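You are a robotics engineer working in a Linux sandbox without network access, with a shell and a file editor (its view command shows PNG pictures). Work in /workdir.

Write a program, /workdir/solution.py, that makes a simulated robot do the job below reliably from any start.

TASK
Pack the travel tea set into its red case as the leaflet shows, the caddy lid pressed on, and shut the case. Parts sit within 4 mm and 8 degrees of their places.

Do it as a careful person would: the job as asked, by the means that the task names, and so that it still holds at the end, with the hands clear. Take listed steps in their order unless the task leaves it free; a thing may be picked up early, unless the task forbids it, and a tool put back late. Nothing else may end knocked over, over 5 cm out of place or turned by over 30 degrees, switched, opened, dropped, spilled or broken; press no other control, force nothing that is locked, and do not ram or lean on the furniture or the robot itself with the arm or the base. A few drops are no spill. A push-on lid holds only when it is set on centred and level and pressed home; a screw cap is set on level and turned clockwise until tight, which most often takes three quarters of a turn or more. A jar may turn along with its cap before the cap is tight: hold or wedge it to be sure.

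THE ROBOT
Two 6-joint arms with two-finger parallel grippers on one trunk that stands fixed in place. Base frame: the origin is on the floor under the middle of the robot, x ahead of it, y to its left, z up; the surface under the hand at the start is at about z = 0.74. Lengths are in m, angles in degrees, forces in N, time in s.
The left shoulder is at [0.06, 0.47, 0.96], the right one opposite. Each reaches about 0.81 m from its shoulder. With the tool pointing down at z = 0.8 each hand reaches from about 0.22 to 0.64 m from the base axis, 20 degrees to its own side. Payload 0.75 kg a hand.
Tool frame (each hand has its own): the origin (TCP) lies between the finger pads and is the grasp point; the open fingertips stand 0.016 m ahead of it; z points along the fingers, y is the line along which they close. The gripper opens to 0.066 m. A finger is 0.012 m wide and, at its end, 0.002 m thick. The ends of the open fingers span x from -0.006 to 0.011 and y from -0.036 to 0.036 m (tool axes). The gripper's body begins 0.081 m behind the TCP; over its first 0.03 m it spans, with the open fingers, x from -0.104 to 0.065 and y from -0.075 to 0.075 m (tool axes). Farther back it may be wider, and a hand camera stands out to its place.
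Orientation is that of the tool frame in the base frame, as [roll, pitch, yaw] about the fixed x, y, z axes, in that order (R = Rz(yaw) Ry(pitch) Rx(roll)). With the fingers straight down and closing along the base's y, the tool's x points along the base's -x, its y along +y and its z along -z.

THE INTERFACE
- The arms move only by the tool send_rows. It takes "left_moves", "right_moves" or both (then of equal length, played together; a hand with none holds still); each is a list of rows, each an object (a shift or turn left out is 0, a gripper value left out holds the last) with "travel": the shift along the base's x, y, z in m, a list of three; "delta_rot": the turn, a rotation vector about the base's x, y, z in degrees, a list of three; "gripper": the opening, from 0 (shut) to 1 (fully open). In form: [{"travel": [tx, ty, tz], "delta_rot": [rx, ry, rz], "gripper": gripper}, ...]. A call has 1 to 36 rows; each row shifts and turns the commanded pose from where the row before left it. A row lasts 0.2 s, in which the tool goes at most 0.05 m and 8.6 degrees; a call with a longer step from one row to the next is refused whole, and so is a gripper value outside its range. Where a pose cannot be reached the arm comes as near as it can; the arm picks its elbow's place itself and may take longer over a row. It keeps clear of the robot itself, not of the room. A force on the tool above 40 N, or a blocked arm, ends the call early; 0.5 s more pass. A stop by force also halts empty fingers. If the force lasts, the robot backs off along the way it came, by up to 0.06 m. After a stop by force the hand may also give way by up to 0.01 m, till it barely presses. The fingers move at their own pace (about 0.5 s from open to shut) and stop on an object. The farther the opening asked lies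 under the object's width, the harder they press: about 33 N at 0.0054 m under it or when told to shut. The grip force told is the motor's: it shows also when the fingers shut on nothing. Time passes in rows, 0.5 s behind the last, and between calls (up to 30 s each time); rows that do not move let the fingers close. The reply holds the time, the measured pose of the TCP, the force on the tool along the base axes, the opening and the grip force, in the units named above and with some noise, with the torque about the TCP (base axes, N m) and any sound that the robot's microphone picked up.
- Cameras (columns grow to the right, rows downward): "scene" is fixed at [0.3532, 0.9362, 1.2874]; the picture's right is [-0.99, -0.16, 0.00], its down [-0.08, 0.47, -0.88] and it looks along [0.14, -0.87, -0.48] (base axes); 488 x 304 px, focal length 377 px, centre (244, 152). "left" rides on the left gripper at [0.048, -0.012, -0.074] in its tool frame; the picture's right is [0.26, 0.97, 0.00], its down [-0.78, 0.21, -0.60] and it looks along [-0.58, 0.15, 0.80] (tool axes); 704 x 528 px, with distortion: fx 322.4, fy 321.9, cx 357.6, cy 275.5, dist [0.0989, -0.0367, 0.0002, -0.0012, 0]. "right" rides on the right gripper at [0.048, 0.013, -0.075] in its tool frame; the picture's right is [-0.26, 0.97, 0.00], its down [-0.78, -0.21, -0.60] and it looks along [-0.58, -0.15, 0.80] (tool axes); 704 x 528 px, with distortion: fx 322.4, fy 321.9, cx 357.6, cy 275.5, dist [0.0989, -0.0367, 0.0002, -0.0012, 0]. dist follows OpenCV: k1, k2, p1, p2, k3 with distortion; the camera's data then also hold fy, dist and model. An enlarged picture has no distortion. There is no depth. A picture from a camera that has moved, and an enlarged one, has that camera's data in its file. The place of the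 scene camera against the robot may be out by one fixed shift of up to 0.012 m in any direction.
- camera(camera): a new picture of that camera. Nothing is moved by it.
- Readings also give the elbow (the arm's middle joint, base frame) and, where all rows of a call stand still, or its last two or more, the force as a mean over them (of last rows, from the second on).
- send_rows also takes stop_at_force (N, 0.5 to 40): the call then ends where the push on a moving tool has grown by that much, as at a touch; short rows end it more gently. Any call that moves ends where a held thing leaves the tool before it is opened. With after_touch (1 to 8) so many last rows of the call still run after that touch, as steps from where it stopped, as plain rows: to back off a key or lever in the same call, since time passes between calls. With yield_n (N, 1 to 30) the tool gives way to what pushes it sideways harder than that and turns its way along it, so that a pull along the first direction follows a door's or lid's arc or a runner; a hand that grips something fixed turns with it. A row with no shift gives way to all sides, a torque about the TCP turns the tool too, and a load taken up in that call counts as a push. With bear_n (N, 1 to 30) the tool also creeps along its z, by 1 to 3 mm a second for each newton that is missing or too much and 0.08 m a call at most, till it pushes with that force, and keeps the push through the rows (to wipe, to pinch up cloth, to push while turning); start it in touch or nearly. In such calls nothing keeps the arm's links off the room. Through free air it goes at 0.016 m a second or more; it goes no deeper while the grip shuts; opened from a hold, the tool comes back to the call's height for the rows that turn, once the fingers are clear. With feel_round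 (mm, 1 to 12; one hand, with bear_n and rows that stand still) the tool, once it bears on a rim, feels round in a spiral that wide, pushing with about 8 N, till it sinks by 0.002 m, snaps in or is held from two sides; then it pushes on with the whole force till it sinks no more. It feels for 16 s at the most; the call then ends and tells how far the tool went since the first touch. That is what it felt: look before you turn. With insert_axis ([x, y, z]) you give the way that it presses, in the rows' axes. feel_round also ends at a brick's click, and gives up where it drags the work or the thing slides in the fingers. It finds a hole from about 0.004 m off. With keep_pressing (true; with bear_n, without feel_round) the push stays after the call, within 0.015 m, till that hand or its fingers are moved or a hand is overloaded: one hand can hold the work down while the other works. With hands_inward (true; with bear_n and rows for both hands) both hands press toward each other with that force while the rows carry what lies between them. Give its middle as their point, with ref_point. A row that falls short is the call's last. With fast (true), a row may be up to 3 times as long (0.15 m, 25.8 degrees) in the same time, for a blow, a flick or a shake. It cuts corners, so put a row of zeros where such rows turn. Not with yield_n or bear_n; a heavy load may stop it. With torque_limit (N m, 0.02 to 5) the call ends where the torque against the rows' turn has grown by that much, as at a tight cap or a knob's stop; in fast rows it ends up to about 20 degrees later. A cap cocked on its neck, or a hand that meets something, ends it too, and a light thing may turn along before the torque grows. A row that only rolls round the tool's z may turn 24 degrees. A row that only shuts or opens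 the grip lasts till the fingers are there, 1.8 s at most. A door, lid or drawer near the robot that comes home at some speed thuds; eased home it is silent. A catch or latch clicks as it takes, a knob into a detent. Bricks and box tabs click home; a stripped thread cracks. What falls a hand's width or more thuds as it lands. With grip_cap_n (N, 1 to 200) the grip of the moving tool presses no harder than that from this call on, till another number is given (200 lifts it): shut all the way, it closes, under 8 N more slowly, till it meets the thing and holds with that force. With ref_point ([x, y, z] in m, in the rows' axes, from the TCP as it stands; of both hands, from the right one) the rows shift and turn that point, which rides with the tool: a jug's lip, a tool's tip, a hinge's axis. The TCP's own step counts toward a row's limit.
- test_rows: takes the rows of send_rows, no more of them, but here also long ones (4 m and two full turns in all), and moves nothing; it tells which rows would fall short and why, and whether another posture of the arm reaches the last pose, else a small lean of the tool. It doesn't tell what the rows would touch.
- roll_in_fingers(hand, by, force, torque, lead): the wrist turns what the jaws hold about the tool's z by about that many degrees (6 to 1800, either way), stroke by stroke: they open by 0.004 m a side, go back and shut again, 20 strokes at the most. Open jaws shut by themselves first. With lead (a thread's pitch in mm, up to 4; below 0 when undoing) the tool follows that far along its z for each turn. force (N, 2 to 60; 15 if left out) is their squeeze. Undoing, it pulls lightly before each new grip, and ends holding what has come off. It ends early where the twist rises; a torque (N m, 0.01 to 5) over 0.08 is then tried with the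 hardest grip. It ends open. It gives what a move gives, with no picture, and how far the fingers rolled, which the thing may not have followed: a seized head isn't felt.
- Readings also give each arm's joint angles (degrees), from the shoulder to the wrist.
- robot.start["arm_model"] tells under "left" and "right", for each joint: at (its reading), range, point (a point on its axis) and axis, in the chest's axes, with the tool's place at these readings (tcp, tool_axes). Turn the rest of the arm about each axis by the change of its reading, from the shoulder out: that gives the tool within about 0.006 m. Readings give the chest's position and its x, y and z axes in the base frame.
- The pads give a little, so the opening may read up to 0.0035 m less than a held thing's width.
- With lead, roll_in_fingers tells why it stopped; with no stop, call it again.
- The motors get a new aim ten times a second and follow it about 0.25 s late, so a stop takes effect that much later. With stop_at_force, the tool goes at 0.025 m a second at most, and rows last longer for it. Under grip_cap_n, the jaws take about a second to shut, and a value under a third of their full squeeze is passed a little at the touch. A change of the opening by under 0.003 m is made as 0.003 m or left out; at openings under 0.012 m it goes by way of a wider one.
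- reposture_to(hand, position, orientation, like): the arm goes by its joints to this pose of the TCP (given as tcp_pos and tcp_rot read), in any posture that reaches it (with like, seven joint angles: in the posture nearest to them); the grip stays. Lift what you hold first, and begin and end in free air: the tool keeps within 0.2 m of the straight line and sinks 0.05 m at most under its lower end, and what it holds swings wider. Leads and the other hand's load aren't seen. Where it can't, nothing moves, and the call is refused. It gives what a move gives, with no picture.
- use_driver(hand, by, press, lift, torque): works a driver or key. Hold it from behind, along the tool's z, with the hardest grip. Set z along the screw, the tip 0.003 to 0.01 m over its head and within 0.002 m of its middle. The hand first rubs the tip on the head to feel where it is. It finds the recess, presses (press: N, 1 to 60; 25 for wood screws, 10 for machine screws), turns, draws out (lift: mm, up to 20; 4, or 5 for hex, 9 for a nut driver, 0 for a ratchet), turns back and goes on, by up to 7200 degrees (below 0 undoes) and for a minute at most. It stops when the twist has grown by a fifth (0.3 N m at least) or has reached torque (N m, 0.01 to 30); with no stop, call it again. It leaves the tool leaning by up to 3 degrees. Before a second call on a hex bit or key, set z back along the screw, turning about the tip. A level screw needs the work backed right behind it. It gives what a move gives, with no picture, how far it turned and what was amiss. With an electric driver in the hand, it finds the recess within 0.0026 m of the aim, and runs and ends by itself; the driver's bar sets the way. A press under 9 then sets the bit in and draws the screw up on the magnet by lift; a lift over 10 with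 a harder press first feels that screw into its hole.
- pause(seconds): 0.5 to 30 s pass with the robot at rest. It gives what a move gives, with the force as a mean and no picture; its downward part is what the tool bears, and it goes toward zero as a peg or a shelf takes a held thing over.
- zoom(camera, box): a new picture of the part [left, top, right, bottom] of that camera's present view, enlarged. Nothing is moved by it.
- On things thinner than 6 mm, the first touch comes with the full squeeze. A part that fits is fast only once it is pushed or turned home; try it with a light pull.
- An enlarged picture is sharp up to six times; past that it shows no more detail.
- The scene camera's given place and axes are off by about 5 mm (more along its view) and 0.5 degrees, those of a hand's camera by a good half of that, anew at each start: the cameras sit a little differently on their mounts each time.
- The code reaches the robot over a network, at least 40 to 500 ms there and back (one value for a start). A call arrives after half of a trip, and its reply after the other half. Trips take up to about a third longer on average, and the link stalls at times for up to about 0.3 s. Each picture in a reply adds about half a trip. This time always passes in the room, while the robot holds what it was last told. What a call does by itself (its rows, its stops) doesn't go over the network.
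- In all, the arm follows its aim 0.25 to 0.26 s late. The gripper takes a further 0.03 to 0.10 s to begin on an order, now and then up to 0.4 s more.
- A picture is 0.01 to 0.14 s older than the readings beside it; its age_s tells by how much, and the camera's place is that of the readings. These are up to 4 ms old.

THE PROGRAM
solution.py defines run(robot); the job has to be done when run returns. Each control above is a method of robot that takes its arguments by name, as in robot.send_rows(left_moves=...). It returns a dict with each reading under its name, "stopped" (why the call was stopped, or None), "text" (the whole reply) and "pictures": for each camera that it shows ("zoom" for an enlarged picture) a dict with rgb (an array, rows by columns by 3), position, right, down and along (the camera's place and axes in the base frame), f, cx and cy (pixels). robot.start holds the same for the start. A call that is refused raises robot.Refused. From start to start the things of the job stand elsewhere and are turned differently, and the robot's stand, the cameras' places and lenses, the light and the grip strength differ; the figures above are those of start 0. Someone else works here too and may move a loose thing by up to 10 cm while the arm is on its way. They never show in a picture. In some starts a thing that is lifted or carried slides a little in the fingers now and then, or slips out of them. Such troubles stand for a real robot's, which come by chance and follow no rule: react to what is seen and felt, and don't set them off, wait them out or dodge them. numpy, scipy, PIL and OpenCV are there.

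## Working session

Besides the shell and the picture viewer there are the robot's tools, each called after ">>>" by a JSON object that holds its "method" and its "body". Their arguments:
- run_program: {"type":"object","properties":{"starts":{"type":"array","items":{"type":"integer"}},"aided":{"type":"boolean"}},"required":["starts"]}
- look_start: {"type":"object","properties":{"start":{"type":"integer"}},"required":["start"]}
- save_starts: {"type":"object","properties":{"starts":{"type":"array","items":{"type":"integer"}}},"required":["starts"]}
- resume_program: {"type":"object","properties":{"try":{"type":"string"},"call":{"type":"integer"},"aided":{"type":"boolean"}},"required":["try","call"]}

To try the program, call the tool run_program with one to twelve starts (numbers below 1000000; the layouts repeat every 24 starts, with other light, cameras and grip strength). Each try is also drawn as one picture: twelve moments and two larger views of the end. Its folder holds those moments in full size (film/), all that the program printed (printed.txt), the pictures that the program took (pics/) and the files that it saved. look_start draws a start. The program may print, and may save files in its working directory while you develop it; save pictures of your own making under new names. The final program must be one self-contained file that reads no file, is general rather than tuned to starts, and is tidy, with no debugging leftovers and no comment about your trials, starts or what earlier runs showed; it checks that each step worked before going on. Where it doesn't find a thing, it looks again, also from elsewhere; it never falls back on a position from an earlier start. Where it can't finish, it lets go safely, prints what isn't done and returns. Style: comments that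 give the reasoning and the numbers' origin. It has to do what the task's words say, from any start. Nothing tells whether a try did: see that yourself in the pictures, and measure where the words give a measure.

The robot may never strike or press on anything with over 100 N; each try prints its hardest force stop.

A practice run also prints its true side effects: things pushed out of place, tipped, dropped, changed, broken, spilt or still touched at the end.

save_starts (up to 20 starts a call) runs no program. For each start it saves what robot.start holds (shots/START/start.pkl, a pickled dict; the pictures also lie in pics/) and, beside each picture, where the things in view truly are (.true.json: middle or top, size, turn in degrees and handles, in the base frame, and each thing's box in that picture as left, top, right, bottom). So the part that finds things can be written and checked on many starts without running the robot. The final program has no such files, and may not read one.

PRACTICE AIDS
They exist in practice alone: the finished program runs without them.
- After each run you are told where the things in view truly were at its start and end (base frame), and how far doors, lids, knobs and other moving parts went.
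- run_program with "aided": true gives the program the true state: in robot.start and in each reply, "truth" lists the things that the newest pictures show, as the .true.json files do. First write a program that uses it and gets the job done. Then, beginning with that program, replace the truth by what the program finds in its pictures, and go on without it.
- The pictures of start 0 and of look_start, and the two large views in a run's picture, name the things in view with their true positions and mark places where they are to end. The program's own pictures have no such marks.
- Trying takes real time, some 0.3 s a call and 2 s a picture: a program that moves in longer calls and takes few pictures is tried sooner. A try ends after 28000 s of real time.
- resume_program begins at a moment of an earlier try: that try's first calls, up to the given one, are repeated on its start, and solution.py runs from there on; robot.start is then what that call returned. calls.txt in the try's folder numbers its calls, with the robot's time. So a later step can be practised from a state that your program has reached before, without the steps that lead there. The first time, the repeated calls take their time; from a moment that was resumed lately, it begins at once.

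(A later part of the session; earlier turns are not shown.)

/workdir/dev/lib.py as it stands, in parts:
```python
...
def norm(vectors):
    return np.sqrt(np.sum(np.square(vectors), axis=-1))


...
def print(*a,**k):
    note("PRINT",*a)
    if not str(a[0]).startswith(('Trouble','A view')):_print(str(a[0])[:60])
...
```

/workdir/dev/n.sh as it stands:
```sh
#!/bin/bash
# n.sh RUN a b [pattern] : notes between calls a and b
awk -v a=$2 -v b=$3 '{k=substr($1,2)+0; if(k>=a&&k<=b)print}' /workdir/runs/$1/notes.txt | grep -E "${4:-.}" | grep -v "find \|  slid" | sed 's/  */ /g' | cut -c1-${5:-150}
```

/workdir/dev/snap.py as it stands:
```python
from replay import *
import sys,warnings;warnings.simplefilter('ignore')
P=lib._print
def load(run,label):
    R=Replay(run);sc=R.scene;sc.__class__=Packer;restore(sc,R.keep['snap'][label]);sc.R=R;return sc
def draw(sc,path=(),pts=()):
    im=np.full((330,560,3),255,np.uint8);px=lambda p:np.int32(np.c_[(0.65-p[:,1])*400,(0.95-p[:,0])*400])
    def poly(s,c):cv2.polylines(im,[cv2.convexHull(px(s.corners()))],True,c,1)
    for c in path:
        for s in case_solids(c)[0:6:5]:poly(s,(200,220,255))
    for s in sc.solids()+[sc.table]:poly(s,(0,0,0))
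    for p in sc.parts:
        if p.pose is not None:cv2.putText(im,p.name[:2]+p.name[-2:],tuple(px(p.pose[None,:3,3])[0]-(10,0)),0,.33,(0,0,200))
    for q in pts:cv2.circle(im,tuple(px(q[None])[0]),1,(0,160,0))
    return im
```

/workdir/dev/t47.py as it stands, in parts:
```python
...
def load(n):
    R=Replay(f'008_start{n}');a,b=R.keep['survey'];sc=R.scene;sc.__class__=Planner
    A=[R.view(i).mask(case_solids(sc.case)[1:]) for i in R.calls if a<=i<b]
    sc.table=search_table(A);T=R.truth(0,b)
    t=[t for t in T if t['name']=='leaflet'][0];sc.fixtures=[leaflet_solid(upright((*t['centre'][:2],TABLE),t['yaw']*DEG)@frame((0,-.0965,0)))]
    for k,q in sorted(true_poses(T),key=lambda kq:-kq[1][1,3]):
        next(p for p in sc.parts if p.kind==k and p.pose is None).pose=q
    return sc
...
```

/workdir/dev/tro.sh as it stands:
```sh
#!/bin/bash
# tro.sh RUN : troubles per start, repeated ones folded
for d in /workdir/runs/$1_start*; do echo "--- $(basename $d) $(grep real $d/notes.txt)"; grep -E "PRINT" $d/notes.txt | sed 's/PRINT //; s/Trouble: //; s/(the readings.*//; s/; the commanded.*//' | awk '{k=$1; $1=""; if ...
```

>>> {"method": "run_program", "body": {"starts": [60,78], "aided": true}}

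```text
start 60: the program ran to its end; ended at 1139 s after 806 calls; force stops 0; side effects: none; picture: runs/036_start60/film.png
truly, at the start (base frame, m): tea case middle [0.383, -0.067, 0.756], turned -90.0 degrees; clay teapot middle [0.318, -0.365, 0.769], turned 175.0 degrees; infuser basket middle [0.522, 0.446, 0.762], turned 148.0 degrees; teapot lid middle [0.305, -0.275, 0.752], turned -19.0 degrees; porcelain jug middle [0.298, 0.368, 0.774], turned 131.0 degrees; brass strainer middle [0.534, -0.373, 0.752], turned 35.0 degrees; small tea caddy middle [0.479, 0.173, 0.77], turned 114.0 degrees; caddy stopper middle [0.443, 0.327, 0.75], turned -149.0 degrees; small tea cup middle [0.296, 0.161, 0.758], turned 17.0 degrees; small tea cup middle [0.334, 0.241, 0.758], turned -112.0 degrees; small tea cup middle [0.5, -0.505, 0.758], turned -28.0 degrees; bamboo tongs middle [0.6, 0.211, 0.748], turned 93.0 degrees; bamboo scoop middle [0.362, -0.48, 0.748], turned 54.0 degrees; caddy lid middle [0.326, -0.575, 0.756], turned 35.0 degrees; tea case lid middle [0.576, -0.068, 0.874], turned to 102.0 degrees (shut 0.0, open 102.0)
truly, at the end (base frame, m): tea case middle [0.38, -0.064, 0.756], turned -91.0 degrees; clay teapot middle [0.433, 0.033, 0.783], turned -91.0 degrees; infuser basket middle [0.441, 0.032, 0.798], turned 100.0 degrees; teapot lid middle [0.441, 0.031, 0.826], turned 57.0 degrees; porcelain jug middle [0.434, -0.059, 0.787], turned -93.0 degrees; brass strainer middle [0.44, -0.059, 0.818], turned 68.0 degrees; small tea caddy middle [0.437, -0.149, 0.784], turned 33.0 degrees; small tea cup middle [0.317, -0.027, 0.772], turned 12.0 degrees; small tea cup middle [0.318, 0.046, 0.772], turned -134.0 degrees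; small tea cup middle [0.314, -0.172, 0.772], turned 24.0 degrees; bamboo tongs middle [0.377, -0.005, 0.771], turned -92.0 degrees; bamboo scoop middle [0.376, -0.155, 0.771], turned 89.0 degrees; caddy lid middle [0.437, -0.149, 0.818], turned 164.0 degrees; tea case lid middle [0.378, -0.064, 0.829], turned to -0.0 degrees (shut 0.0, open 102.0)
truly, parts that move: tea case lid turns from 0 (shut) to 102 (open) degrees: 102 at the start, -0 to 102 on the way, -0 at the end
The tea set is packed and the case is shut.

start 78: the program ran to its end; ended at 1327 s after 796 calls; force stops 1, the hardest at 40 N; side effects: none; picture: runs/036_start78/film.png
truly, at the start (base frame, m): tea case middle [0.463, -0.005, 0.756], turned -88.0 degrees; clay teapot middle [0.321, -0.262, 0.769], turned -26.0 degrees; infuser basket middle [0.587, 0.215, 0.762], turned 69.0 degrees; teapot lid middle [0.4, -0.428, 0.752], turned -125.0 degrees; porcelain jug middle [0.325, 0.301, 0.774], turned -171.0 degrees; brass strainer middle [0.49, -0.259, 0.752], turned -82.0 degrees; small tea caddy middle [0.334, 0.205, 0.77], turned -80.0 degrees; caddy stopper middle [0.347, 0.391, 0.75], turned 150.0 degrees; small tea cup middle [0.473, 0.215, 0.758], turned -114.0 degrees; small tea cup middle [0.447, 0.298, 0.758], turned 59.0 degrees; small tea cup middle [0.53, -0.337, 0.758], turned -167.0 degrees; small tea cup middle [0.307, -0.372, 0.758], turned 149.0 degrees; bamboo tongs middle [0.606, 0.288, 0.748], turned 175.0 degrees; bamboo scoop middle [0.73, -0.309, 0.748], turned 71.0 degrees; caddy lid middle [0.627, -0.241, 0.756], turned 72.0 degrees; tea case lid middle [0.656, 0.003, 0.874], turned to 102.0 degrees (shut 0.0, open 102.0)
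truly, at the end (base frame, m): tea case middle [0.468, -0.016, 0.756], turned -88.0 degrees; clay teapot middle [0.515, 0.084, 0.783], turned -90.0 degrees; infuser basket middle [0.522, 0.085, 0.798], turned 56.0 degrees; teapot lid middle [0.522, 0.086, 0.826], turned 127.0 degrees; porcelain jug middle [0.521, -0.009, 0.787], turned -88.0 degrees; brass strainer middle [0.526, -0.007, 0.818], turned -19.0 degrees; small tea caddy middle [0.529, -0.099, 0.784], turned -147.0 degrees; small tea cup middle [0.402, 0.017, 0.772], turned -140.0 degrees; small tea cup middle [0.4, 0.089, 0.772], turned 30.0 degrees; bamboo tongs middle [0.463, 0.041, 0.771], turned -88.0 degrees; bamboo scoop middle [0.468, -0.106, 0.771], turned 92.0 degrees; caddy lid middle [0.529, -0.099, 0.818], turned 73.0 degrees
truly, parts that move: tea case lid turns from 0 (shut) to 102 (open) degrees: 102 at the start, -0 to 102 on the way, -0 at the end
The tea set is packed and the case is shut.
```

```bash
cd /workdir; dev/tro.sh 036 170; cd dev; python3 fin.py 036; grep -n STOPPED ../runs/036_start78/notes.txt | cut -c1-120; k=$(grep STOPPED ../runs/036_start78/notes.txt | head -1 | sed 's/\[\([0-9]*\)\].*/\1/'); ./n.sh 036_start78 $((k-12)) $((k+8)) . 130; rm -rf /tmp/src_036; cp -r ../src /tmp/src_036
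```

```text
--- 036_start60 [806] real 1254.24 cpu 177.07 
[804]  The tea set is packed and the case is shut. x1
--- 036_start78 [796] real 1451.82 cpu 203.92 
[625]  the cup 2 is not where it was x1
[794]  The tea set is packed and the case is shut. x1
036_60 14 parts; worst teapot lid 2.6 mm, jug 2 deg calls 806 snap click takes 16 troubles 0
036_78 14 parts; worst teapot lid 2.1 mm, teapot 2 deg calls 796 snap click takes 16 troubles 1
242:[528] STOPPED stopped in row 1 (right hand): the force on the tool passed its limit at 40 N (the readings are from a
[517] low 5 0.5,-0.1,11.1 0.7,-0.0,10.4 0.6,0.1,5.8 1.0,0.5,4.1 0.2,-0.2,-0.3 
[521] low 5 0.2,-0.2,4.7 0.7,0.2,3.9 0.1,0.5,1.7 -0.1,0.5,1.2 -0.1,0.4,1.2 
[522] push 6 [-6.3,-5.4,4.2] [-0.15,0.1,-1.94] 
[523] push 10 [-3.4,-3.2,7.] [-0.17,-0.71,-3.14] 
[524] push 14 [8.,6.,14.4] [-0.39,-0.92,-3.13] 
[525] push 18 [8.6,6.1,18.] [0.09,-1.45,-3.82] 
[526] push 22 [-6.2,-6.8,19.] [-0.26,-1.7,-3.71] 
[527] push 26 [17.9,13.6,27.6] [0.14,-1.55,-3.82] 
[528] STOPPED stopped in row 1 (right hand): the force on the tool passed its limit at 40 N (the readings are from after the stop)
[532] see case 8/8 [0.3,-0.5,-0.,-0.,0.,-0.1] 
[532] see stopper 62/116 [0.6,-1.7,0.,0.,0.,-160.] 
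[532] pressed -0.17 0.45 
[532] ===== pack caddy lid t 913.10 
[532] plan caddy lid right cost=0.18 direct=0.18 grip=[0.,15.,0.] via=None
[534] see caddy lid 158/162 [-0.7,0.3,0.1,-0.,0.,-0.] 
```

>>> {"method": "run_program", "body": {"starts": [61,62,63,64,65,66,67,68,69,70,71,72], "aided": true}}

```text
start 61: the program ran to its end; ended at 1190 s after 836 calls; force stops 0; side effects: none; picture: runs/037_start61/film.png
truly, at the start (base frame, m): tea case middle [0.389, -0.061, 0.756], turned -94.0 degrees; clay teapot middle [0.326, -0.353, 0.769], turned 148.0 degrees; infuser basket middle [0.506, 0.214, 0.762], turned 77.0 degrees; teapot lid middle [0.45, -0.302, 0.752], turned -77.0 degrees; porcelain jug middle [0.297, 0.258, 0.774], turned -143.0 degrees; small tea caddy middle [0.535, 0.312, 0.77], turned -85.0 degrees; caddy stopper middle [0.407, 0.426, 0.75], turned -147.0 degrees; small tea cup middle [0.404, 0.219, 0.758], turned 63.0 degrees; small tea cup middle [0.291, 0.166, 0.758], turned 174.0 degrees; small tea cup middle [0.516, -0.402, 0.758], turned -163.0 degrees; small tea cup middle [0.397, -0.454, 0.758], turned 176.0 degrees; bamboo tongs middle [0.597, 0.258, 0.748], turned 89.0 degrees; bamboo scoop middle [0.545, -0.543, 0.748], turned 99.0 degrees; caddy lid middle [0.305, -0.471, 0.756], turned 179.0 degrees; tea case lid middle [0.582, -0.075, 0.874], turned to 102.0 degrees (shut 0.0, open 102.0); leaflet middle [0.742, 0.381, 0.873], turned -85.0 degrees
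truly, at the end (base frame, m): tea case middle [0.377, -0.009, 0.756], turned -79.0 degrees; clay teapot middle [0.408, 0.097, 0.783], turned -79.0 degrees; infuser basket middle [0.416, 0.099, 0.798], turned 57.0 degrees; teapot lid middle [0.415, 0.1, 0.826], turned 13.0 degrees; porcelain jug middle [0.428, 0.008, 0.787], turned -80.0 degrees; brass strainer middle [0.434, 0.009, 0.818], turned -118.0 degrees; small tea caddy middle [0.449, -0.081, 0.784], turned -168.0 degrees; small tea cup middle [0.307, 0.015, 0.772], turned 55.0 degrees; small tea cup middle [0.294, 0.086, 0.772], turned 165.0 degrees; small tea cup middle [0.32, -0.057, 0.772], turned -108.0 degrees; small tea cup middle [0.333, -0.127, 0.772], turned -133.0 degrees; bamboo tongs middle [0.362, 0.048, 0.771], turned -79.0 degrees; bamboo scoop middle [0.39, -0.099, 0.771], turned -79.0 degrees; caddy lid middle [0.449, -0.081, 0.818], turned -50.0 degrees; leaflet middle [0.742, 0.381, 0.873], turned -85.0 degrees
truly, parts that move: tea case lid turns from 0 (shut) to 102 (open) degrees: 102 at the start, -0 to 102 on the way, -0 at the end
The tea set is packed and the case is shut.

start 62: the program ran to its end; ended at 1778 s after 1022 calls; force stops 0; side effects: none; picture: runs/037_start62/film.png
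truly, at the start (base frame, m): tea case middle [0.632, -0.089, 0.756], turned 179.0 degrees; clay teapot middle [0.335, -0.151, 0.769], turned 45.0 degrees; infuser basket middle [0.481, 0.126, 0.762], turned -59.0 degrees; teapot lid middle [0.293, -0.55, 0.752], turned 13.0 degrees; porcelain jug middle [0.319, 0.338, 0.774], turned -168.0 degrees; brass strainer middle [0.618, -0.384, 0.752], turned -70.0 degrees; small tea caddy middle [0.364, 0.064, 0.77], turned -131.0 degrees; caddy stopper middle [0.43, 0.445, 0.75], turned 7.0 degrees; small tea cup middle [0.284, 0.166, 0.758], turned 139.0 degrees; small tea cup middle [0.314, -0.026, 0.758], turned -86.0 degrees; small tea cup middle [0.445, -0.293, 0.758], turned -58.0 degrees; small tea cup middle [0.334, -0.463, 0.758], turned -151.0 degrees; bamboo tongs middle [0.556, 0.267, 0.748], turned -109.0 degrees; bamboo scoop middle [0.382, -0.563, 0.748], turned -101.0 degrees; caddy lid middle [0.426, -0.377, 0.756], turned 120.0 degrees; tea case lid middle [0.627, -0.283, 0.874], turned to 102.0 degrees (shut 0.0, open 102.0)
truly, at the end (base frame, m): tea case middle [0.429, -0.058, 0.756], turned -103.0 degrees; clay teapot middle [0.5, 0.027, 0.783], turned -101.0 degrees; infuser basket middle [0.507, 0.026, 0.798], turned -28.0 degrees; teapot lid middle [0.508, 0.027, 0.826], turned -68.0 degrees; porcelain jug middle [0.482, -0.065, 0.787], turned -103.0 degrees; brass strainer middle [0.488, -0.066, 0.818], turned -36.0 degrees; small tea caddy middle [0.468, -0.152, 0.784], turned 179.0 degrees; small tea cup middle [0.375, -0.009, 0.772], turned 137.0 degrees; small tea cup middle [0.391, 0.061, 0.772], turned -76.0 degrees; small tea cup middle [0.359, -0.078, 0.772], turned 49.0 degrees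; bamboo tongs middle [0.437, -0.001, 0.771], turned -103.0 degrees; bamboo scoop middle [0.405, -0.146, 0.771], turned 77.0 degrees; caddy lid middle [0.468, -0.152, 0.818], turned 147.0 degrees; tea case lid middle [0.426, -0.057, 0.829], turned to -0.0 degrees (shut 0.0, open 102.0)
truly, parts that move: tea case lid turns from 0 (shut) to 102 (open) degrees: 102 at the start, -0 to 102 on the way, -0 at the end
The tea set is packed and the case is shut.

start 63: the program ran to its end; ended at 1702 s after 1026 calls; force stops 1, the hardest at 40 N; side effects: none; picture: runs/037_start63/film.png
truly, at the start (base frame, m): tea case middle [0.504, -0.048, 0.756], turned 94.0 degrees; clay teapot middle [0.29, -0.391, 0.769], turned -92.0 degrees; infuser basket middle [0.576, 0.382, 0.762], turned -84.0 degrees; teapot lid middle [0.425, -0.318, 0.752], turned 167.0 degrees; porcelain jug middle [0.322, 0.373, 0.774], turned 149.0 degrees; brass strainer middle [0.587, -0.282, 0.752], turned 61.0 degrees; small tea caddy middle [0.412, 0.337, 0.77], turned 10.0 degrees; caddy stopper middle [0.484, 0.298, 0.75], turned 158.0 degrees; small tea cup middle [0.355, 0.219, 0.758], turned 151.0 degrees; small tea cup middle [0.501, 0.408, 0.758], turned 80.0 degrees; small tea cup middle [0.563, -0.391, 0.758], turned -30.0 degrees; small tea cup middle [0.376, -0.536, 0.758], turned 155.0 degrees; bamboo tongs middle [0.604, 0.201, 0.748], turned 102.0 degrees; bamboo scoop middle [0.475, -0.479, 0.748], turned 82.0 degrees; caddy lid middle [0.275, -0.54, 0.756], turned 54.0 degrees; tea case lid middle [0.311, -0.063, 0.874], turned to 102.0 degrees (shut 0.0, open 102.0)
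truly, at the end (base frame, m): tea case middle [0.384, -0.047, 0.756], turned -101.0 degrees; clay teapot middle [0.452, 0.04, 0.783], turned -99.0 degrees; infuser basket middle [0.459, 0.041, 0.798], turned -121.0 degrees; teapot lid middle [0.46, 0.041, 0.826], turned 130.0 degrees; porcelain jug middle [0.438, -0.05, 0.787], turned -101.0 degrees; brass strainer middle [0.443, -0.052, 0.818], turned 73.0 degrees; small tea caddy middle [0.427, -0.14, 0.784], turned 76.0 degrees; small tea cup middle [0.326, 0.001, 0.772], turned 131.0 degrees; small tea cup middle [0.341, 0.072, 0.772], turned 37.0 degrees; small tea cup middle [0.315, -0.071, 0.772], turned 16.0 degrees; small tea cup middle [0.301, -0.143, 0.772], turned -131.0 degrees; bamboo tongs middle [0.391, 0.01, 0.771], turned -100.0 degrees; bamboo scoop middle [0.365, -0.136, 0.771], turned 79.0 degrees; caddy lid middle [0.427, -0.14, 0.818], turned -16.0 degrees; tea case lid middle [0.382, -0.046, 0.829], turned to -0.0 degrees (shut 0.0, open 102.0)
truly, parts that move: tea case lid turns from 0 (shut) to 102 (open) degrees: 102 at the start, -0 to 102 on the way, -0 at the end
The tea set is packed and the case is shut.

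start 64: the program ran to its end; ended at 1180 s after 818 calls; force stops 0; side effects: none; picture: runs/037_start64/film.png
truly, at the start (base frame, m): tea case middle [0.382, -0.072, 0.756], turned -92.0 degrees; clay teapot middle [0.418, -0.316, 0.769], turned -92.0 degrees; infuser basket middle [0.627, 0.266, 0.762], turned 90.0 degrees; teapot lid middle [0.435, -0.598, 0.752], turned 71.0 degrees; porcelain jug middle [0.316, 0.304, 0.774], turned 7.0 degrees; brass strainer middle [0.37, -0.438, 0.752], turned -7.0 degrees; small tea caddy middle [0.631, 0.172, 0.77], turned 147.0 degrees; caddy stopper middle [0.373, 0.448, 0.75], turned -102.0 degrees; small tea cup middle [0.475, 0.157, 0.758], turned -112.0 degrees; small tea cup middle [0.632, 0.377, 0.758], turned 168.0 degrees; small tea cup middle [0.305, -0.328, 0.758], turned 63.0 degrees; bamboo tongs middle [0.449, 0.414, 0.748], turned -77.0 degrees; bamboo scoop middle [0.288, -0.514, 0.748], turned 65.0 degrees; tea case lid middle [0.575, -0.08, 0.874], turned to 102.0 degrees (shut 0.0, open 102.0)
truly, at the end (base frame, m): tea case middle [0.38, -0.068, 0.756], turned -93.0 degrees; clay teapot middle [0.436, 0.027, 0.783], turned -94.0 degrees; infuser basket middle [0.443, 0.028, 0.798], turned 61.0 degrees; teapot lid middle [0.444, 0.028, 0.826], turned -164.0 degrees; porcelain jug middle [0.434, -0.066, 0.787], turned -93.0 degrees; brass strainer middle [0.44, -0.066, 0.818], turned 33.0 degrees; small tea caddy middle [0.434, -0.155, 0.784], turned 13.0 degrees; small tea cup middle [0.318, -0.029, 0.772], turned -143.0 degrees; small tea cup middle [0.322, 0.043, 0.772], turned 125.0 degrees; small tea cup middle [0.311, -0.173, 0.772], turned 66.0 degrees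; bamboo tongs middle [0.38, -0.011, 0.771], turned -93.0 degrees; bamboo scoop middle [0.373, -0.158, 0.771], turned -93.0 degrees; caddy lid middle [0.434, -0.155, 0.818], turned 59.0 degrees; tea case lid middle [0.378, -0.068, 0.829], turned to -0.0 degrees (shut 0.0, open 102.0)
truly, parts that move: tea case lid turns from 0 (shut) to 102 (open) degrees: 102 at the start, -0 to 102 on the way, -0 at the end
The tea set is packed and the case is shut.

start 65: the program ran to its end; ended at 3511 s after 1418 calls; force stops 0; side effects: tea caddy on the floor; picture: runs/037_start65/film.png
truly, at the start (base frame, m): tea case middle [0.631, -0.121, 0.756], turned 100.0 degrees; clay teapot middle [0.412, -0.276, 0.769], turned 70.0 degrees; infuser basket middle [0.642, 0.107, 0.762], turned -109.0 degrees; teapot lid middle [0.515, -0.418, 0.752], turned 0.0 degrees; porcelain jug middle [0.403, 0.226, 0.774], turned 44.0 degrees; brass strainer middle [0.765, -0.362, 0.752], turned 41.0 degrees; small tea caddy middle [0.418, 0.046, 0.77], turned 90.0 degrees; caddy stopper middle [0.728, 0.224, 0.75], turned -65.0 degrees; small tea cup middle [0.492, 0.25, 0.758], turned 76.0 degrees; small tea cup middle [0.501, 0.101, 0.758], turned -73.0 degrees; small tea cup middle [0.496, -0.619, 0.758], turned -72.0 degrees; small tea cup middle [0.431, -0.424, 0.758], turned 111.0 degrees; bamboo tongs middle [0.643, 0.287, 0.748], turned -92.0 degrees; bamboo scoop middle [0.654, -0.434, 0.748], turned 70.0 degrees; caddy lid middle [0.578, -0.518, 0.756], turned -103.0 degrees; tea case lid middle [0.441, -0.153, 0.874], turned to 102.0 degrees (shut 0.0, open 102.0)
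truly, at the end (base frame, m): tea case middle [0.457, -0.138, 0.756], turned -91.0 degrees; clay teapot middle [0.509, -0.04, 0.783], turned -88.0 degrees; infuser basket middle [0.516, -0.039, 0.798], turned -126.0 degrees; teapot lid middle [0.517, -0.038, 0.826], turned 72.0 degrees; porcelain jug middle [0.511, -0.132, 0.787], turned -89.0 degrees; brass strainer middle [0.516, -0.131, 0.818], turned 88.0 degrees; caddy stopper middle [0.728, 0.224, 0.75], turned -65.0 degrees; small tea cup middle [0.492, 0.25, 0.758], turned 76.0 degrees; small tea cup middle [0.567, 0.18, 0.758], turned -64.0 degrees; small tea cup middle [0.496, -0.619, 0.758], turned -72.0 degrees; small tea cup middle [0.431, -0.424, 0.758], turned 111.0 degrees; bamboo tongs middle [0.455, -0.08, 0.771], turned -91.0 degrees; bamboo scoop middle [0.451, -0.229, 0.771], turned 89.0 degrees; caddy lid middle [0.578, -0.518, 0.756], turned -103.0 degrees
truly, parts that move: tea case lid turns from 0 (shut) to 102 (open) degrees: 102 at the start, 102 to 102 on the way, 102 at the end
Not done, as no way on was found. The case is not shut. Not

start 66: the program ran to its end; ended at 1329 s after 987 calls; force stops 0; side effects: none; picture: runs/037_start66/film.png
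truly, at the start (base frame, m): tea case middle [0.478, 0.0, 0.756], turned -97.0 degrees; clay teapot middle [0.32, -0.269, 0.769], turned 27.0 degrees; infuser basket middle [0.632, 0.248, 0.762], turned -21.0 degrees; teapot lid middle [0.4, -0.499, 0.752], turned -39.0 degrees; porcelain jug middle [0.37, 0.253, 0.774], turned -127.0 degrees; brass strainer middle [0.726, -0.321, 0.752], turned 128.0 degrees; small tea caddy middle [0.35, 0.361, 0.77], turned -102.0 degrees; caddy stopper middle [0.386, 0.493, 0.75], turned -123.0 degrees; small tea cup middle [0.465, 0.271, 0.758], turned -79.0 degrees; small tea cup middle [0.551, 0.26, 0.758], turned -178.0 degrees; small tea cup middle [0.485, -0.255, 0.758], turned -109.0 degrees; small tea cup middle [0.678, -0.228, 0.758], turned 142.0 degrees; bamboo tongs middle [0.607, 0.384, 0.748], turned 131.0 degrees; bamboo scoop middle [0.488, -0.365, 0.748], turned -22.0 degrees; caddy lid middle [0.395, -0.367, 0.756], turned -72.0 degrees; tea case lid middle [0.67, -0.022, 0.874], turned to 102.0 degrees (shut 0.0, open 102.0)
truly, at the end (base frame, m): tea case middle [0.476, 0.022, 0.756], turned -99.0 degrees; clay teapot middle [0.542, 0.111, 0.783], turned -99.0 degrees; infuser basket middle [0.549, 0.109, 0.798], turned -37.0 degrees; teapot lid middle [0.549, 0.109, 0.826], turned 8.0 degrees; porcelain jug middle [0.529, 0.02, 0.787], turned -99.0 degrees; brass strainer middle [0.534, 0.019, 0.818], turned 158.0 degrees; small tea caddy middle [0.52, -0.07, 0.784], turned 76.0 degrees; small tea cup middle [0.43, 0.138, 0.772], turned -87.0 degrees; small tea cup middle [0.418, 0.068, 0.772], turned 150.0 degrees; small tea cup middle [0.395, -0.074, 0.772], turned -89.0 degrees; bamboo tongs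 middle [0.482, 0.08, 0.771], turned -100.0 degrees; bamboo scoop middle [0.455, -0.066, 0.771], turned 81.0 degrees; caddy lid middle [0.52, -0.07, 0.818], turned -83.0 degrees
truly, parts that move: tea case lid turns from 0 (shut) to 102 (open) degrees: 102 at the start, -0 to 102 on the way, -0 at the end
The tea set is packed and the case is shut.

start 67: the program ran to its end; ended at 1173 s after 803 calls; force stops 0; side effects: none; picture: runs/037_start67/film.png
truly, at the start (base frame, m): tea case middle [0.46, -0.11, 0.756], turned -90.0 degrees; clay teapot middle [0.541, -0.466, 0.769], turned -40.0 degrees; infuser basket middle [0.557, 0.33, 0.762], turned -136.0 degrees; teapot lid middle [0.745, -0.326, 0.752], turned 65.0 degrees; porcelain jug middle [0.392, 0.206, 0.774], turned 117.0 degrees; brass strainer middle [0.621, -0.574, 0.752], turned -24.0 degrees; small tea caddy middle [0.426, 0.119, 0.77], turned -168.0 degrees; caddy stopper middle [0.375, 0.349, 0.75], turned -157.0 degrees; small tea cup middle [0.506, 0.112, 0.758], turned 46.0 degrees; small tea cup middle [0.494, 0.205, 0.758], turned -69.0 degrees; small tea cup middle [0.491, -0.366, 0.758], turned -97.0 degrees; small tea cup middle [0.32, -0.337, 0.758], turned 35.0 degrees; bamboo tongs middle [0.608, 0.17, 0.748], turned -86.0 degrees; bamboo scoop middle [0.327, -0.507, 0.748], turned -139.0 degrees; caddy lid middle [0.441, -0.474, 0.756], turned -94.0 degrees; tea case lid middle [0.653, -0.11, 0.874], turned to 102.0 degrees (shut 0.0, open 102.0)
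truly, at the end (base frame, m): tea case middle [0.458, -0.112, 0.756], turned -90.0 degrees; clay teapot middle [0.509, -0.014, 0.783], turned -90.0 degrees; infuser basket middle [0.516, -0.015, 0.798], turned 149.0 degrees; teapot lid middle [0.516, -0.016, 0.826], turned 51.0 degrees; porcelain jug middle [0.51, -0.105, 0.787], turned -89.0 degrees; brass strainer middle [0.516, -0.105, 0.818], turned 30.0 degrees; small tea caddy middle [0.515, -0.196, 0.784], turned -159.0 degrees; small tea cup middle [0.392, -0.075, 0.772], turned 5.0 degrees; small tea cup middle [0.392, -0.003, 0.772], turned -92.0 degrees; small tea cup middle [0.393, -0.22, 0.772], turned -78.0 degrees; bamboo tongs middle [0.455, -0.053, 0.771], turned -90.0 degrees; bamboo scoop middle [0.454, -0.203, 0.771], turned -90.0 degrees; caddy lid middle [0.515, -0.196, 0.818], turned -54.0 degrees; tea case lid middle [0.455, -0.112, 0.829], turned to -0.0 degrees (shut 0.0, open 102.0)
truly, parts that move: tea case lid turns from 0 (shut) to 102 (open) degrees: 102 at the start, -0 to 102 on the way, -0 at the end
The tea set is packed and the case is shut.

start 68: the program ran to its end; ended at 1308 s after 769 calls; force stops 0; side effects: none; picture: runs/037_start68/film.png
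truly, at the start (base frame, m): tea case middle [0.426, -0.065, 0.756], turned -89.0 degrees; clay teapot middle [0.389, -0.315, 0.769], turned -111.0 degrees; infuser basket middle [0.597, 0.18, 0.762], turned -161.0 degrees; teapot lid middle [0.722, -0.365, 0.752], turned 122.0 degrees; porcelain jug middle [0.29, 0.31, 0.774], turned -8.0 degrees; brass strainer middle [0.331, -0.59, 0.752], turned 13.0 degrees; small tea caddy middle [0.318, 0.186, 0.77], turned 86.0 degrees; caddy stopper middle [0.259, -0.036, 0.75], turned -38.0 degrees; small tea cup middle [0.429, 0.146, 0.758], turned 69.0 degrees; small tea cup middle [0.414, 0.409, 0.758], turned 19.0 degrees; small tea cup middle [0.569, -0.495, 0.758], turned -7.0 degrees; small tea cup middle [0.284, -0.283, 0.758], turned 82.0 degrees; bamboo tongs middle [0.497, 0.246, 0.748], turned 82.0 degrees; bamboo scoop middle [0.553, -0.391, 0.748], turned 100.0 degrees; caddy lid middle [0.405, -0.437, 0.756], turned -176.0 degrees; tea case lid middle [0.619, -0.062, 0.874], turned to 102.0 degrees (shut 0.0, open 102.0)
truly, at the end (base frame, m): tea case middle [0.424, -0.062, 0.756], turned -90.0 degrees; clay teapot middle [0.476, 0.037, 0.783], turned -90.0 degrees; infuser basket middle [0.483, 0.036, 0.798], turned 172.0 degrees; teapot lid middle [0.483, 0.036, 0.826], turned 167.0 degrees; porcelain jug middle [0.477, -0.055, 0.787], turned -91.0 degrees; brass strainer middle [0.482, -0.056, 0.818], turned 167.0 degrees; small tea caddy middle [0.482, -0.146, 0.784], turned 20.0 degrees; small tea cup middle [0.359, -0.025, 0.772], turned 51.0 degrees; small tea cup middle [0.359, 0.047, 0.772], turned -19.0 degrees; small tea cup middle [0.36, -0.171, 0.772], turned 81.0 degrees; small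 tea cup middle [0.36, -0.098, 0.772], turned 93.0 degrees; bamboo tongs middle [0.422, -0.004, 0.771], turned -90.0 degrees; bamboo scoop middle [0.422, -0.151, 0.771], turned -90.0 degrees; caddy lid middle [0.482, -0.146, 0.818], turned -135.0 degrees; tea case lid middle [0.422, -0.062, 0.829], turned to -0.0 degrees (shut 0.0, open 102.0)
truly, parts that move: tea case lid turns from 0 (shut) to 102 (open) degrees: 102 at the start, -0 to 102 on the way, -0 at the end
The tea set is packed and the case is shut.

start 69: the program ran to its end; ended at 1708 s after 970 calls; force stops 1, the hardest at 40 N; side effects: none; picture: runs/037_start69/film.png
truly, at the start (base frame, m): tea case middle [0.379, -0.059, 0.756], turned -85.0 degrees; clay teapot middle [0.44, -0.291, 0.769], turned -11.0 degrees; infuser basket middle [0.609, 0.059, 0.762], turned 168.0 degrees; teapot lid middle [0.347, -0.372, 0.752], turned 30.0 degrees; porcelain jug middle [0.379, 0.31, 0.774], turned 36.0 degrees; brass strainer middle [0.515, -0.509, 0.752], turned -151.0 degrees; small tea caddy middle [0.373, 0.206, 0.77], turned 87.0 degrees; caddy stopper middle [0.296, 0.252, 0.75], turned -167.0 degrees; small tea cup middle [0.481, 0.164, 0.758], turned 75.0 degrees; small tea cup middle [0.497, 0.446, 0.758], turned -147.0 degrees; small tea cup middle [0.619, -0.396, 0.758], turned -23.0 degrees; small tea cup middle [0.283, -0.502, 0.758], turned 178.0 degrees; bamboo tongs middle [0.588, 0.173, 0.748], turned -134.0 degrees; bamboo scoop middle [0.528, -0.37, 0.748], turned -81.0 degrees; caddy lid middle [0.369, -0.523, 0.756], turned -134.0 degrees; tea case lid middle [0.571, -0.043, 0.874], turned to 102.0 degrees (shut 0.0, open 102.0)
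truly, at the end (base frame, m): tea case middle [0.383, -0.134, 0.756], turned -88.0 degrees; clay teapot middle [0.431, -0.034, 0.783], turned -89.0 degrees; infuser basket middle [0.439, -0.034, 0.798], turned -159.0 degrees; teapot lid middle [0.439, -0.034, 0.826], turned -47.0 degrees; porcelain jug middle [0.435, -0.126, 0.787], turned -88.0 degrees; brass strainer middle [0.44, -0.125, 0.818], turned -107.0 degrees; small tea caddy middle [0.444, -0.216, 0.784], turned 15.0 degrees; small tea cup middle [0.318, -0.1, 0.772], turned 43.0 degrees; small tea cup middle [0.316, -0.028, 0.772], turned 160.0 degrees; bamboo tongs middle [0.378, -0.077, 0.771], turned -88.0 degrees; bamboo scoop middle [0.384, -0.225, 0.771], turned 92.0 degrees; caddy lid middle [0.444, -0.216, 0.818], turned -70.0 degrees; tea case lid middle [0.381, -0.134, 0.829], turned to -0.0 degrees (shut 0.0, open 102.0)
truly, parts that move: tea case lid turns from 0 (shut) to 102 (open) degrees: 102 at the start, -0 to 102 on the way, -0 at the end
The tea set is packed and the case is shut.

start 70: the program ran to its end; ended at 1246 s after 846 calls; force stops 0; side effects: none; picture: runs/037_start70/film.png
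truly, at the start (base frame, m): tea case middle [0.419, -0.021, 0.756], turned -81.0 degrees; clay teapot middle [0.443, -0.365, 0.769], turned -28.0 degrees; infuser basket middle [0.566, 0.221, 0.762], turned -60.0 degrees; teapot lid middle [0.68, -0.235, 0.752], turned -131.0 degrees; porcelain jug middle [0.459, 0.281, 0.774], turned 54.0 degrees; brass strainer middle [0.546, -0.336, 0.752], turned 95.0 degrees; small tea caddy middle [0.335, 0.28, 0.77], turned 159.0 degrees; caddy stopper middle [0.57, 0.462, 0.75], turned -88.0 degrees; small tea cup middle [0.473, 0.508, 0.758], turned 41.0 degrees; small tea cup middle [0.36, 0.397, 0.758], turned 1.0 degrees; small tea cup middle [0.324, -0.254, 0.758], turned -98.0 degrees; small tea cup middle [0.333, -0.331, 0.758], turned -108.0 degrees; bamboo tongs middle [0.494, 0.353, 0.748], turned 178.0 degrees; bamboo scoop middle [0.627, -0.403, 0.748], turned 2.0 degrees; caddy lid middle [0.336, -0.466, 0.756], turned -71.0 degrees; tea case lid middle [0.61, 0.009, 0.874], turned to 102.0 degrees (shut 0.0, open 102.0)
truly, at the end (base frame, m): tea case middle [0.416, -0.028, 0.756], turned -81.0 degrees; clay teapot middle [0.451, 0.077, 0.783], turned -81.0 degrees; infuser basket middle [0.458, 0.079, 0.798], turned -67.0 degrees; teapot lid middle [0.459, 0.079, 0.826], turned -105.0 degrees; porcelain jug middle [0.468, -0.014, 0.787], turned -81.0 degrees; brass strainer middle [0.473, -0.013, 0.818], turned 129.0 degrees; small tea caddy middle [0.487, -0.102, 0.784], turned 148.0 degrees; small tea cup middle [0.334, 0.069, 0.772], turned -20.0 degrees; small tea cup middle [0.346, -0.003, 0.772], turned -49.0 degrees; bamboo tongs middle [0.402, 0.028, 0.771], turned -81.0 degrees; bamboo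 scoop middle [0.425, -0.118, 0.771], turned 100.0 degrees; caddy lid middle [0.487, -0.102, 0.818], turned 51.0 degrees
truly, parts that move: tea case lid turns from 0 (shut) to 102 (open) degrees: 102 at the start, -0 to 102 on the way, -0 at the end
The tea set is packed and the case is shut.

start 71: the program ran to its end; ended at 1413 s after 944 calls; force stops 1, the hardest at 40 N; side effects: none; picture: runs/037_start71/film.png
truly, at the start (base frame, m): tea case middle [0.431, 0.003, 0.756], turned -97.0 degrees; clay teapot middle [0.369, -0.255, 0.769], turned -85.0 degrees; infuser basket middle [0.36, 0.258, 0.762], turned -93.0 degrees; teapot lid middle [0.518, -0.483, 0.752], turned -49.0 degrees; porcelain jug middle [0.457, 0.495, 0.774], turned 3.0 degrees; brass strainer middle [0.647, -0.206, 0.752], turned -3.0 degrees; small tea caddy middle [0.3, 0.372, 0.77], turned 168.0 degrees; caddy stopper middle [0.41, 0.38, 0.75], turned 127.0 degrees; small tea cup middle [0.451, 0.253, 0.758], turned -145.0 degrees; small tea cup middle [0.621, 0.434, 0.758], turned 14.0 degrees; small tea cup middle [0.521, -0.274, 0.758], turned -64.0 degrees; small tea cup middle [0.423, -0.364, 0.758], turned -63.0 degrees; bamboo tongs middle [0.596, 0.227, 0.748], turned -23.0 degrees; bamboo scoop middle [0.599, -0.37, 0.748], turned -90.0 degrees; caddy lid middle [0.41, -0.461, 0.756], turned -21.0 degrees; tea case lid middle [0.623, -0.022, 0.874], turned to 102.0 degrees (shut 0.0, open 102.0)
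truly, at the end (base frame, m): tea case middle [0.432, 0.007, 0.756], turned -97.0 degrees; clay teapot middle [0.495, 0.098, 0.783], turned -99.0 degrees; infuser basket middle [0.502, 0.098, 0.798], turned -95.0 degrees; teapot lid middle [0.503, 0.099, 0.826], turned 65.0 degrees; porcelain jug middle [0.485, 0.007, 0.787], turned -97.0 degrees; brass strainer middle [0.49, 0.007, 0.818], turned -41.0 degrees; small tea caddy middle [0.479, -0.084, 0.784], turned -111.0 degrees; small tea cup middle [0.373, 0.051, 0.772], turned -173.0 degrees; small tea cup middle [0.383, 0.121, 0.772], turned -24.0 degrees; small tea cup middle [0.363, -0.022, 0.772], turned -28.0 degrees; bamboo tongs middle [0.436, 0.066, 0.771], turned -97.0 degrees; bamboo scoop middle [0.417, -0.082, 0.771], turned -99.0 degrees; caddy lid middle [0.479, -0.084, 0.818], turned 69.0 degrees
truly, parts that move: tea case lid turns from 0 (shut) to 102 (open) degrees: 102 at the start, -0 to 102 on the way, -0 at the end
The tea set is packed and the case is shut.

start 72: the program ran to its end; ended at 1474 s after 779 calls; force stops 0; side effects: none; picture: runs/037_start72/film.png
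truly, at the start (base frame, m): tea case middle [0.438, -0.104, 0.756], turned -96.0 degrees; clay teapot middle [0.518, -0.385, 0.769], turned 83.0 degrees; infuser basket middle [0.633, 0.264, 0.762], turned -30.0 degrees; porcelain jug middle [0.423, 0.277, 0.774], turned -10.0 degrees; brass strainer middle [0.537, -0.533, 0.752], turned -65.0 degrees; small tea caddy middle [0.355, 0.192, 0.77], turned 179.0 degrees; caddy stopper middle [0.554, 0.441, 0.75], turned -139.0 degrees; small tea cup middle [0.529, 0.155, 0.758], turned -111.0 degrees; small tea cup middle [0.538, 0.291, 0.758], turned -4.0 degrees; small tea cup middle [0.403, -0.448, 0.758], turned 43.0 degrees; small tea cup middle [0.362, -0.351, 0.758], turned 74.0 degrees; bamboo tongs middle [0.412, 0.387, 0.748], turned -5.0 degrees; bamboo scoop middle [0.639, -0.421, 0.748], turned 52.0 degrees; caddy lid middle [0.336, -0.537, 0.756], turned 107.0 degrees; tea case lid middle [0.631, -0.123, 0.874], turned to 102.0 degrees (shut 0.0, open 102.0)
truly, at the end (base frame, m): tea case middle [0.403, -0.078, 0.756], turned -91.0 degrees; clay teapot middle [0.456, 0.018, 0.783], turned -90.0 degrees; infuser basket middle [0.464, 0.018, 0.798], turned -59.0 degrees; teapot lid middle [0.464, 0.017, 0.826], turned -13.0 degrees; porcelain jug middle [0.456, -0.073, 0.787], turned -91.0 degrees; brass strainer middle [0.461, -0.074, 0.818], turned -15.0 degrees; small tea caddy middle [0.459, -0.164, 0.784], turned 99.0 degrees; small tea cup middle [0.34, -0.042, 0.772], turned -145.0 degrees; small tea cup middle [0.341, 0.03, 0.772], turned -42.0 degrees; small tea cup middle [0.336, -0.186, 0.772], turned 91.0 degrees; small tea cup middle [0.337, -0.114, 0.772], turned 102.0 degrees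; bamboo tongs middle [0.401, -0.022, 0.771], turned -91.0 degrees; bamboo scoop middle [0.397, -0.169, 0.771], turned 89.0 degrees; caddy lid middle [0.459, -0.164, 0.818], turned 168.0 degrees; tea case lid middle [0.401, -0.078, 0.829], turned to -0.0 degrees (shut 0.0, open 102.0)
truly, parts that move: tea case lid turns from 0 (shut) to 102 (open) degrees: 102 at the start, 0 to 102 on the way, -0 at the end
The tea set is packed and the case is shut.
```

```bash
cd /workdir; dev/tro.sh 037 130 | grep -v "is packed"; cd dev; python3 fin.py 037
```

```text
--- 037_start61 [836] real 1826.23 cpu 223.15 
--- 037_start62 [1022] real 2338.34 cpu 294.22 
--- 037_start63 [1026] real 2286.56 cpu 271.84 
[205]  the left arm: stopped in row 6 (left hand): the force on the tool passed its limit at 40 N x1
--- 037_start64 [818] real 1788.05 cpu 199.26 
--- 037_start65 [1418] real 4336.47 cpu 1574.19 
[129]  the left arm: stopped in row 12 (left hand): the held thing left the tool x1
[202]  the caddy is nowhere to be seen x4
[772]  the right arm: stopped in row 9 (right hand): the held thing left the tool x1
[1045]  the caddy is not where it was x1
[1114]  the caddy is nowhere to be seen x1
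[1126]  the caddy is not where it was x1
[1197]  the caddy is nowhere to be seen x4
[1414]  Not done, as no way on was found. The case is not shut. Not packed: caddy, stopper, caddy lid, cup 1, cup 2, cup 3, cup 4 
--- 037_start66 [987] real 1890.22 cpu 207.31 
[229]  the tongs does not go into its seat x1
[935]  the right arm: fell short x1
--- 037_start67 [803] real 1770.34 cpu 187.62 
--- 037_start68 [769] real 1775.67 cpu 153.50 
[675]  the cup 4 is not where it was x1
--- 037_start69 [970] real 2312.96 cpu 349.62 
[138]  the case is not where it was x1
[141]  A view is left out: the right arm: stopped in row 3 (right hand): the force on the tool passed its limit at 40 N x1
--- 037_start70 [846] real 1792.16 cpu 166.60 
--- 037_start71 [944] real 2047.55 cpu 295.16 
[344]  the left arm: stopped in row 6 (left hand): the held thing left the tool x1
[368]  the left arm: stopped in row 5 (left hand): the held thing left the tool x1
[666]  the caddy lid is not where it was x1
--- 037_start72 [779] real 1969.01 cpu 232.92 
037_61 14 parts; worst strainer 1.9 mm, jug 1 deg calls 836 snap click takes 16 troubles 0
037_62 14 parts; worst teapot lid 2.6 mm, teapot 2 deg calls 1022 snap click takes 20 troubles 0
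037_63 14 parts; worst scoop 2.9 mm, teapot 2 deg calls 1026 snap click takes 16 troubles 1
037_64 14 parts; worst strainer 2.3 mm, teapot 1 deg calls 818 snap click takes 17 troubles 0
037_65 10 parts; worst caddy 977.1 mm, caddy 90 deg calls 1418 thud takes 15 troubles 13
037_66 14 parts; worst scoop 2.6 mm, tongs 1 deg calls 987 snap click takes 17 troubles 2
037_67 14 parts; worst teapot lid 2.0 mm, jug 1 deg calls 803 snap click takes 16 troubles 0
037_68 14 parts; worst scoop 2.6 mm, jug 1 deg calls 769 snap click takes 15 troubles 1
037_69 14 parts; worst scoop 2.4 mm, teapot 1 deg calls 970 snap click takes 19 troubles 1
037_70 14 parts; worst teapot lid 1.8 mm, scoop 1 deg calls 846 snap click takes 15 troubles 0
037_71 14 parts; worst teapot lid 2.5 mm, teapot 2 deg calls 944 snap click takes 20 troubles 3
037_72 14 parts; worst teapot lid 2.6 mm, teapot 1 deg calls 779 snap click takes 15 troubles 0
```

```bash
cd /workdir/dev; ./n.sh 037_start65 100 330 "plan|====|PRINT|toppled|taken|SOUND|case to|held" 130; python3 - <<'E'
import pickle,numpy as np
st,L,K=pickle.load(open('/workdir/runs/037_start65/log.pkl','rb'));last=None
for i,(n,k,o) in enumerate(L):
    for t in o.get('truth',[]):
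        if t['name'].endswith('tea caddy') and (last is None or np.linalg.norm(np.subtract(last,t['centre']))>.012):
            print(i+1,o.get('clock'),t['centre'],t['yaw'],t.get('tilt'));last=t['centre']
E
```

```text
[112] plan caddy left cost=3.54 direct=inf grip=[0.,35.,0.] via=[0.57,0.19]
[128] see held 169/188 [-0.1,-0.4,-0.3,0.5,0.2,-0.3] 
[129] STOPPED stopped in row 12 (left hand): the held thing left the tool; the commanded pose is now the measured one 
[129] PRINT Trouble: the left arm: stopped in row 12 (left hand): the held thing left the tool; the commanded pose is now the meas
[130] SOUND heard: thud 
[139] toppled caddy 170 0.28 [497.23,90.08,769.25] 99.61 
[145] toppled caddy 151 0.28 [511.76,109.51,770.] -170.08 
[158] toppled caddy 231 0.29 [497.37,254.99,770.36] -125.07 
[172] toppled caddy 200 0.27 [500.35,253.84,770.3] -120.54 
[202] toppled caddy 301 0.25 [509.63,95.33,768.79] 152.19 
[202] PRINT Trouble: the caddy is nowhere to be seen 
[213] toppled caddy 185 0.29 [508.93,94.68,769.55] 118.00 
[219] toppled caddy 135 0.27 [501.3,239.95,769.63] 158.80 
[232] toppled caddy 233 0.29 [501.99,252.81,770.12] -134.42 
[246] toppled caddy 199 0.25 [501.14,252.13,770.67] -143.43 
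[276] toppled caddy 201 0.32 [499.1,-627.32,737.41] 131.36 
[276] PRINT Trouble: the caddy is nowhere to be seen 
[287] toppled caddy 168 0.30 [511.38,107.77,769.2] 176.93 
[293] toppled caddy 156 0.27 [500.01,90.14,769.76] 102.67 
[306] toppled caddy 241 0.26 [504.79,241.71,769.61] 176.81 
[320] toppled caddy 266 0.28 [501.65,252.22,769.14] -133.30 
1 1.7 [0.418, 0.046, 0.77] 90.0 0
127 253.3 [0.42, 0.047, 0.792] 90.0 0
129 258.9 [0.336, 0.11, 0.765] -139.0 90
130 259.8 [0.188, 0.081, 0.092] -71.0 45
131 262.2 [0.433, 0.179, 0.025] -115.0 90
132 264.8 [0.517, 0.359, 0.025] -115.0 90
134 267.9 [0.533, 0.392, 0.025] 65.0 90
```

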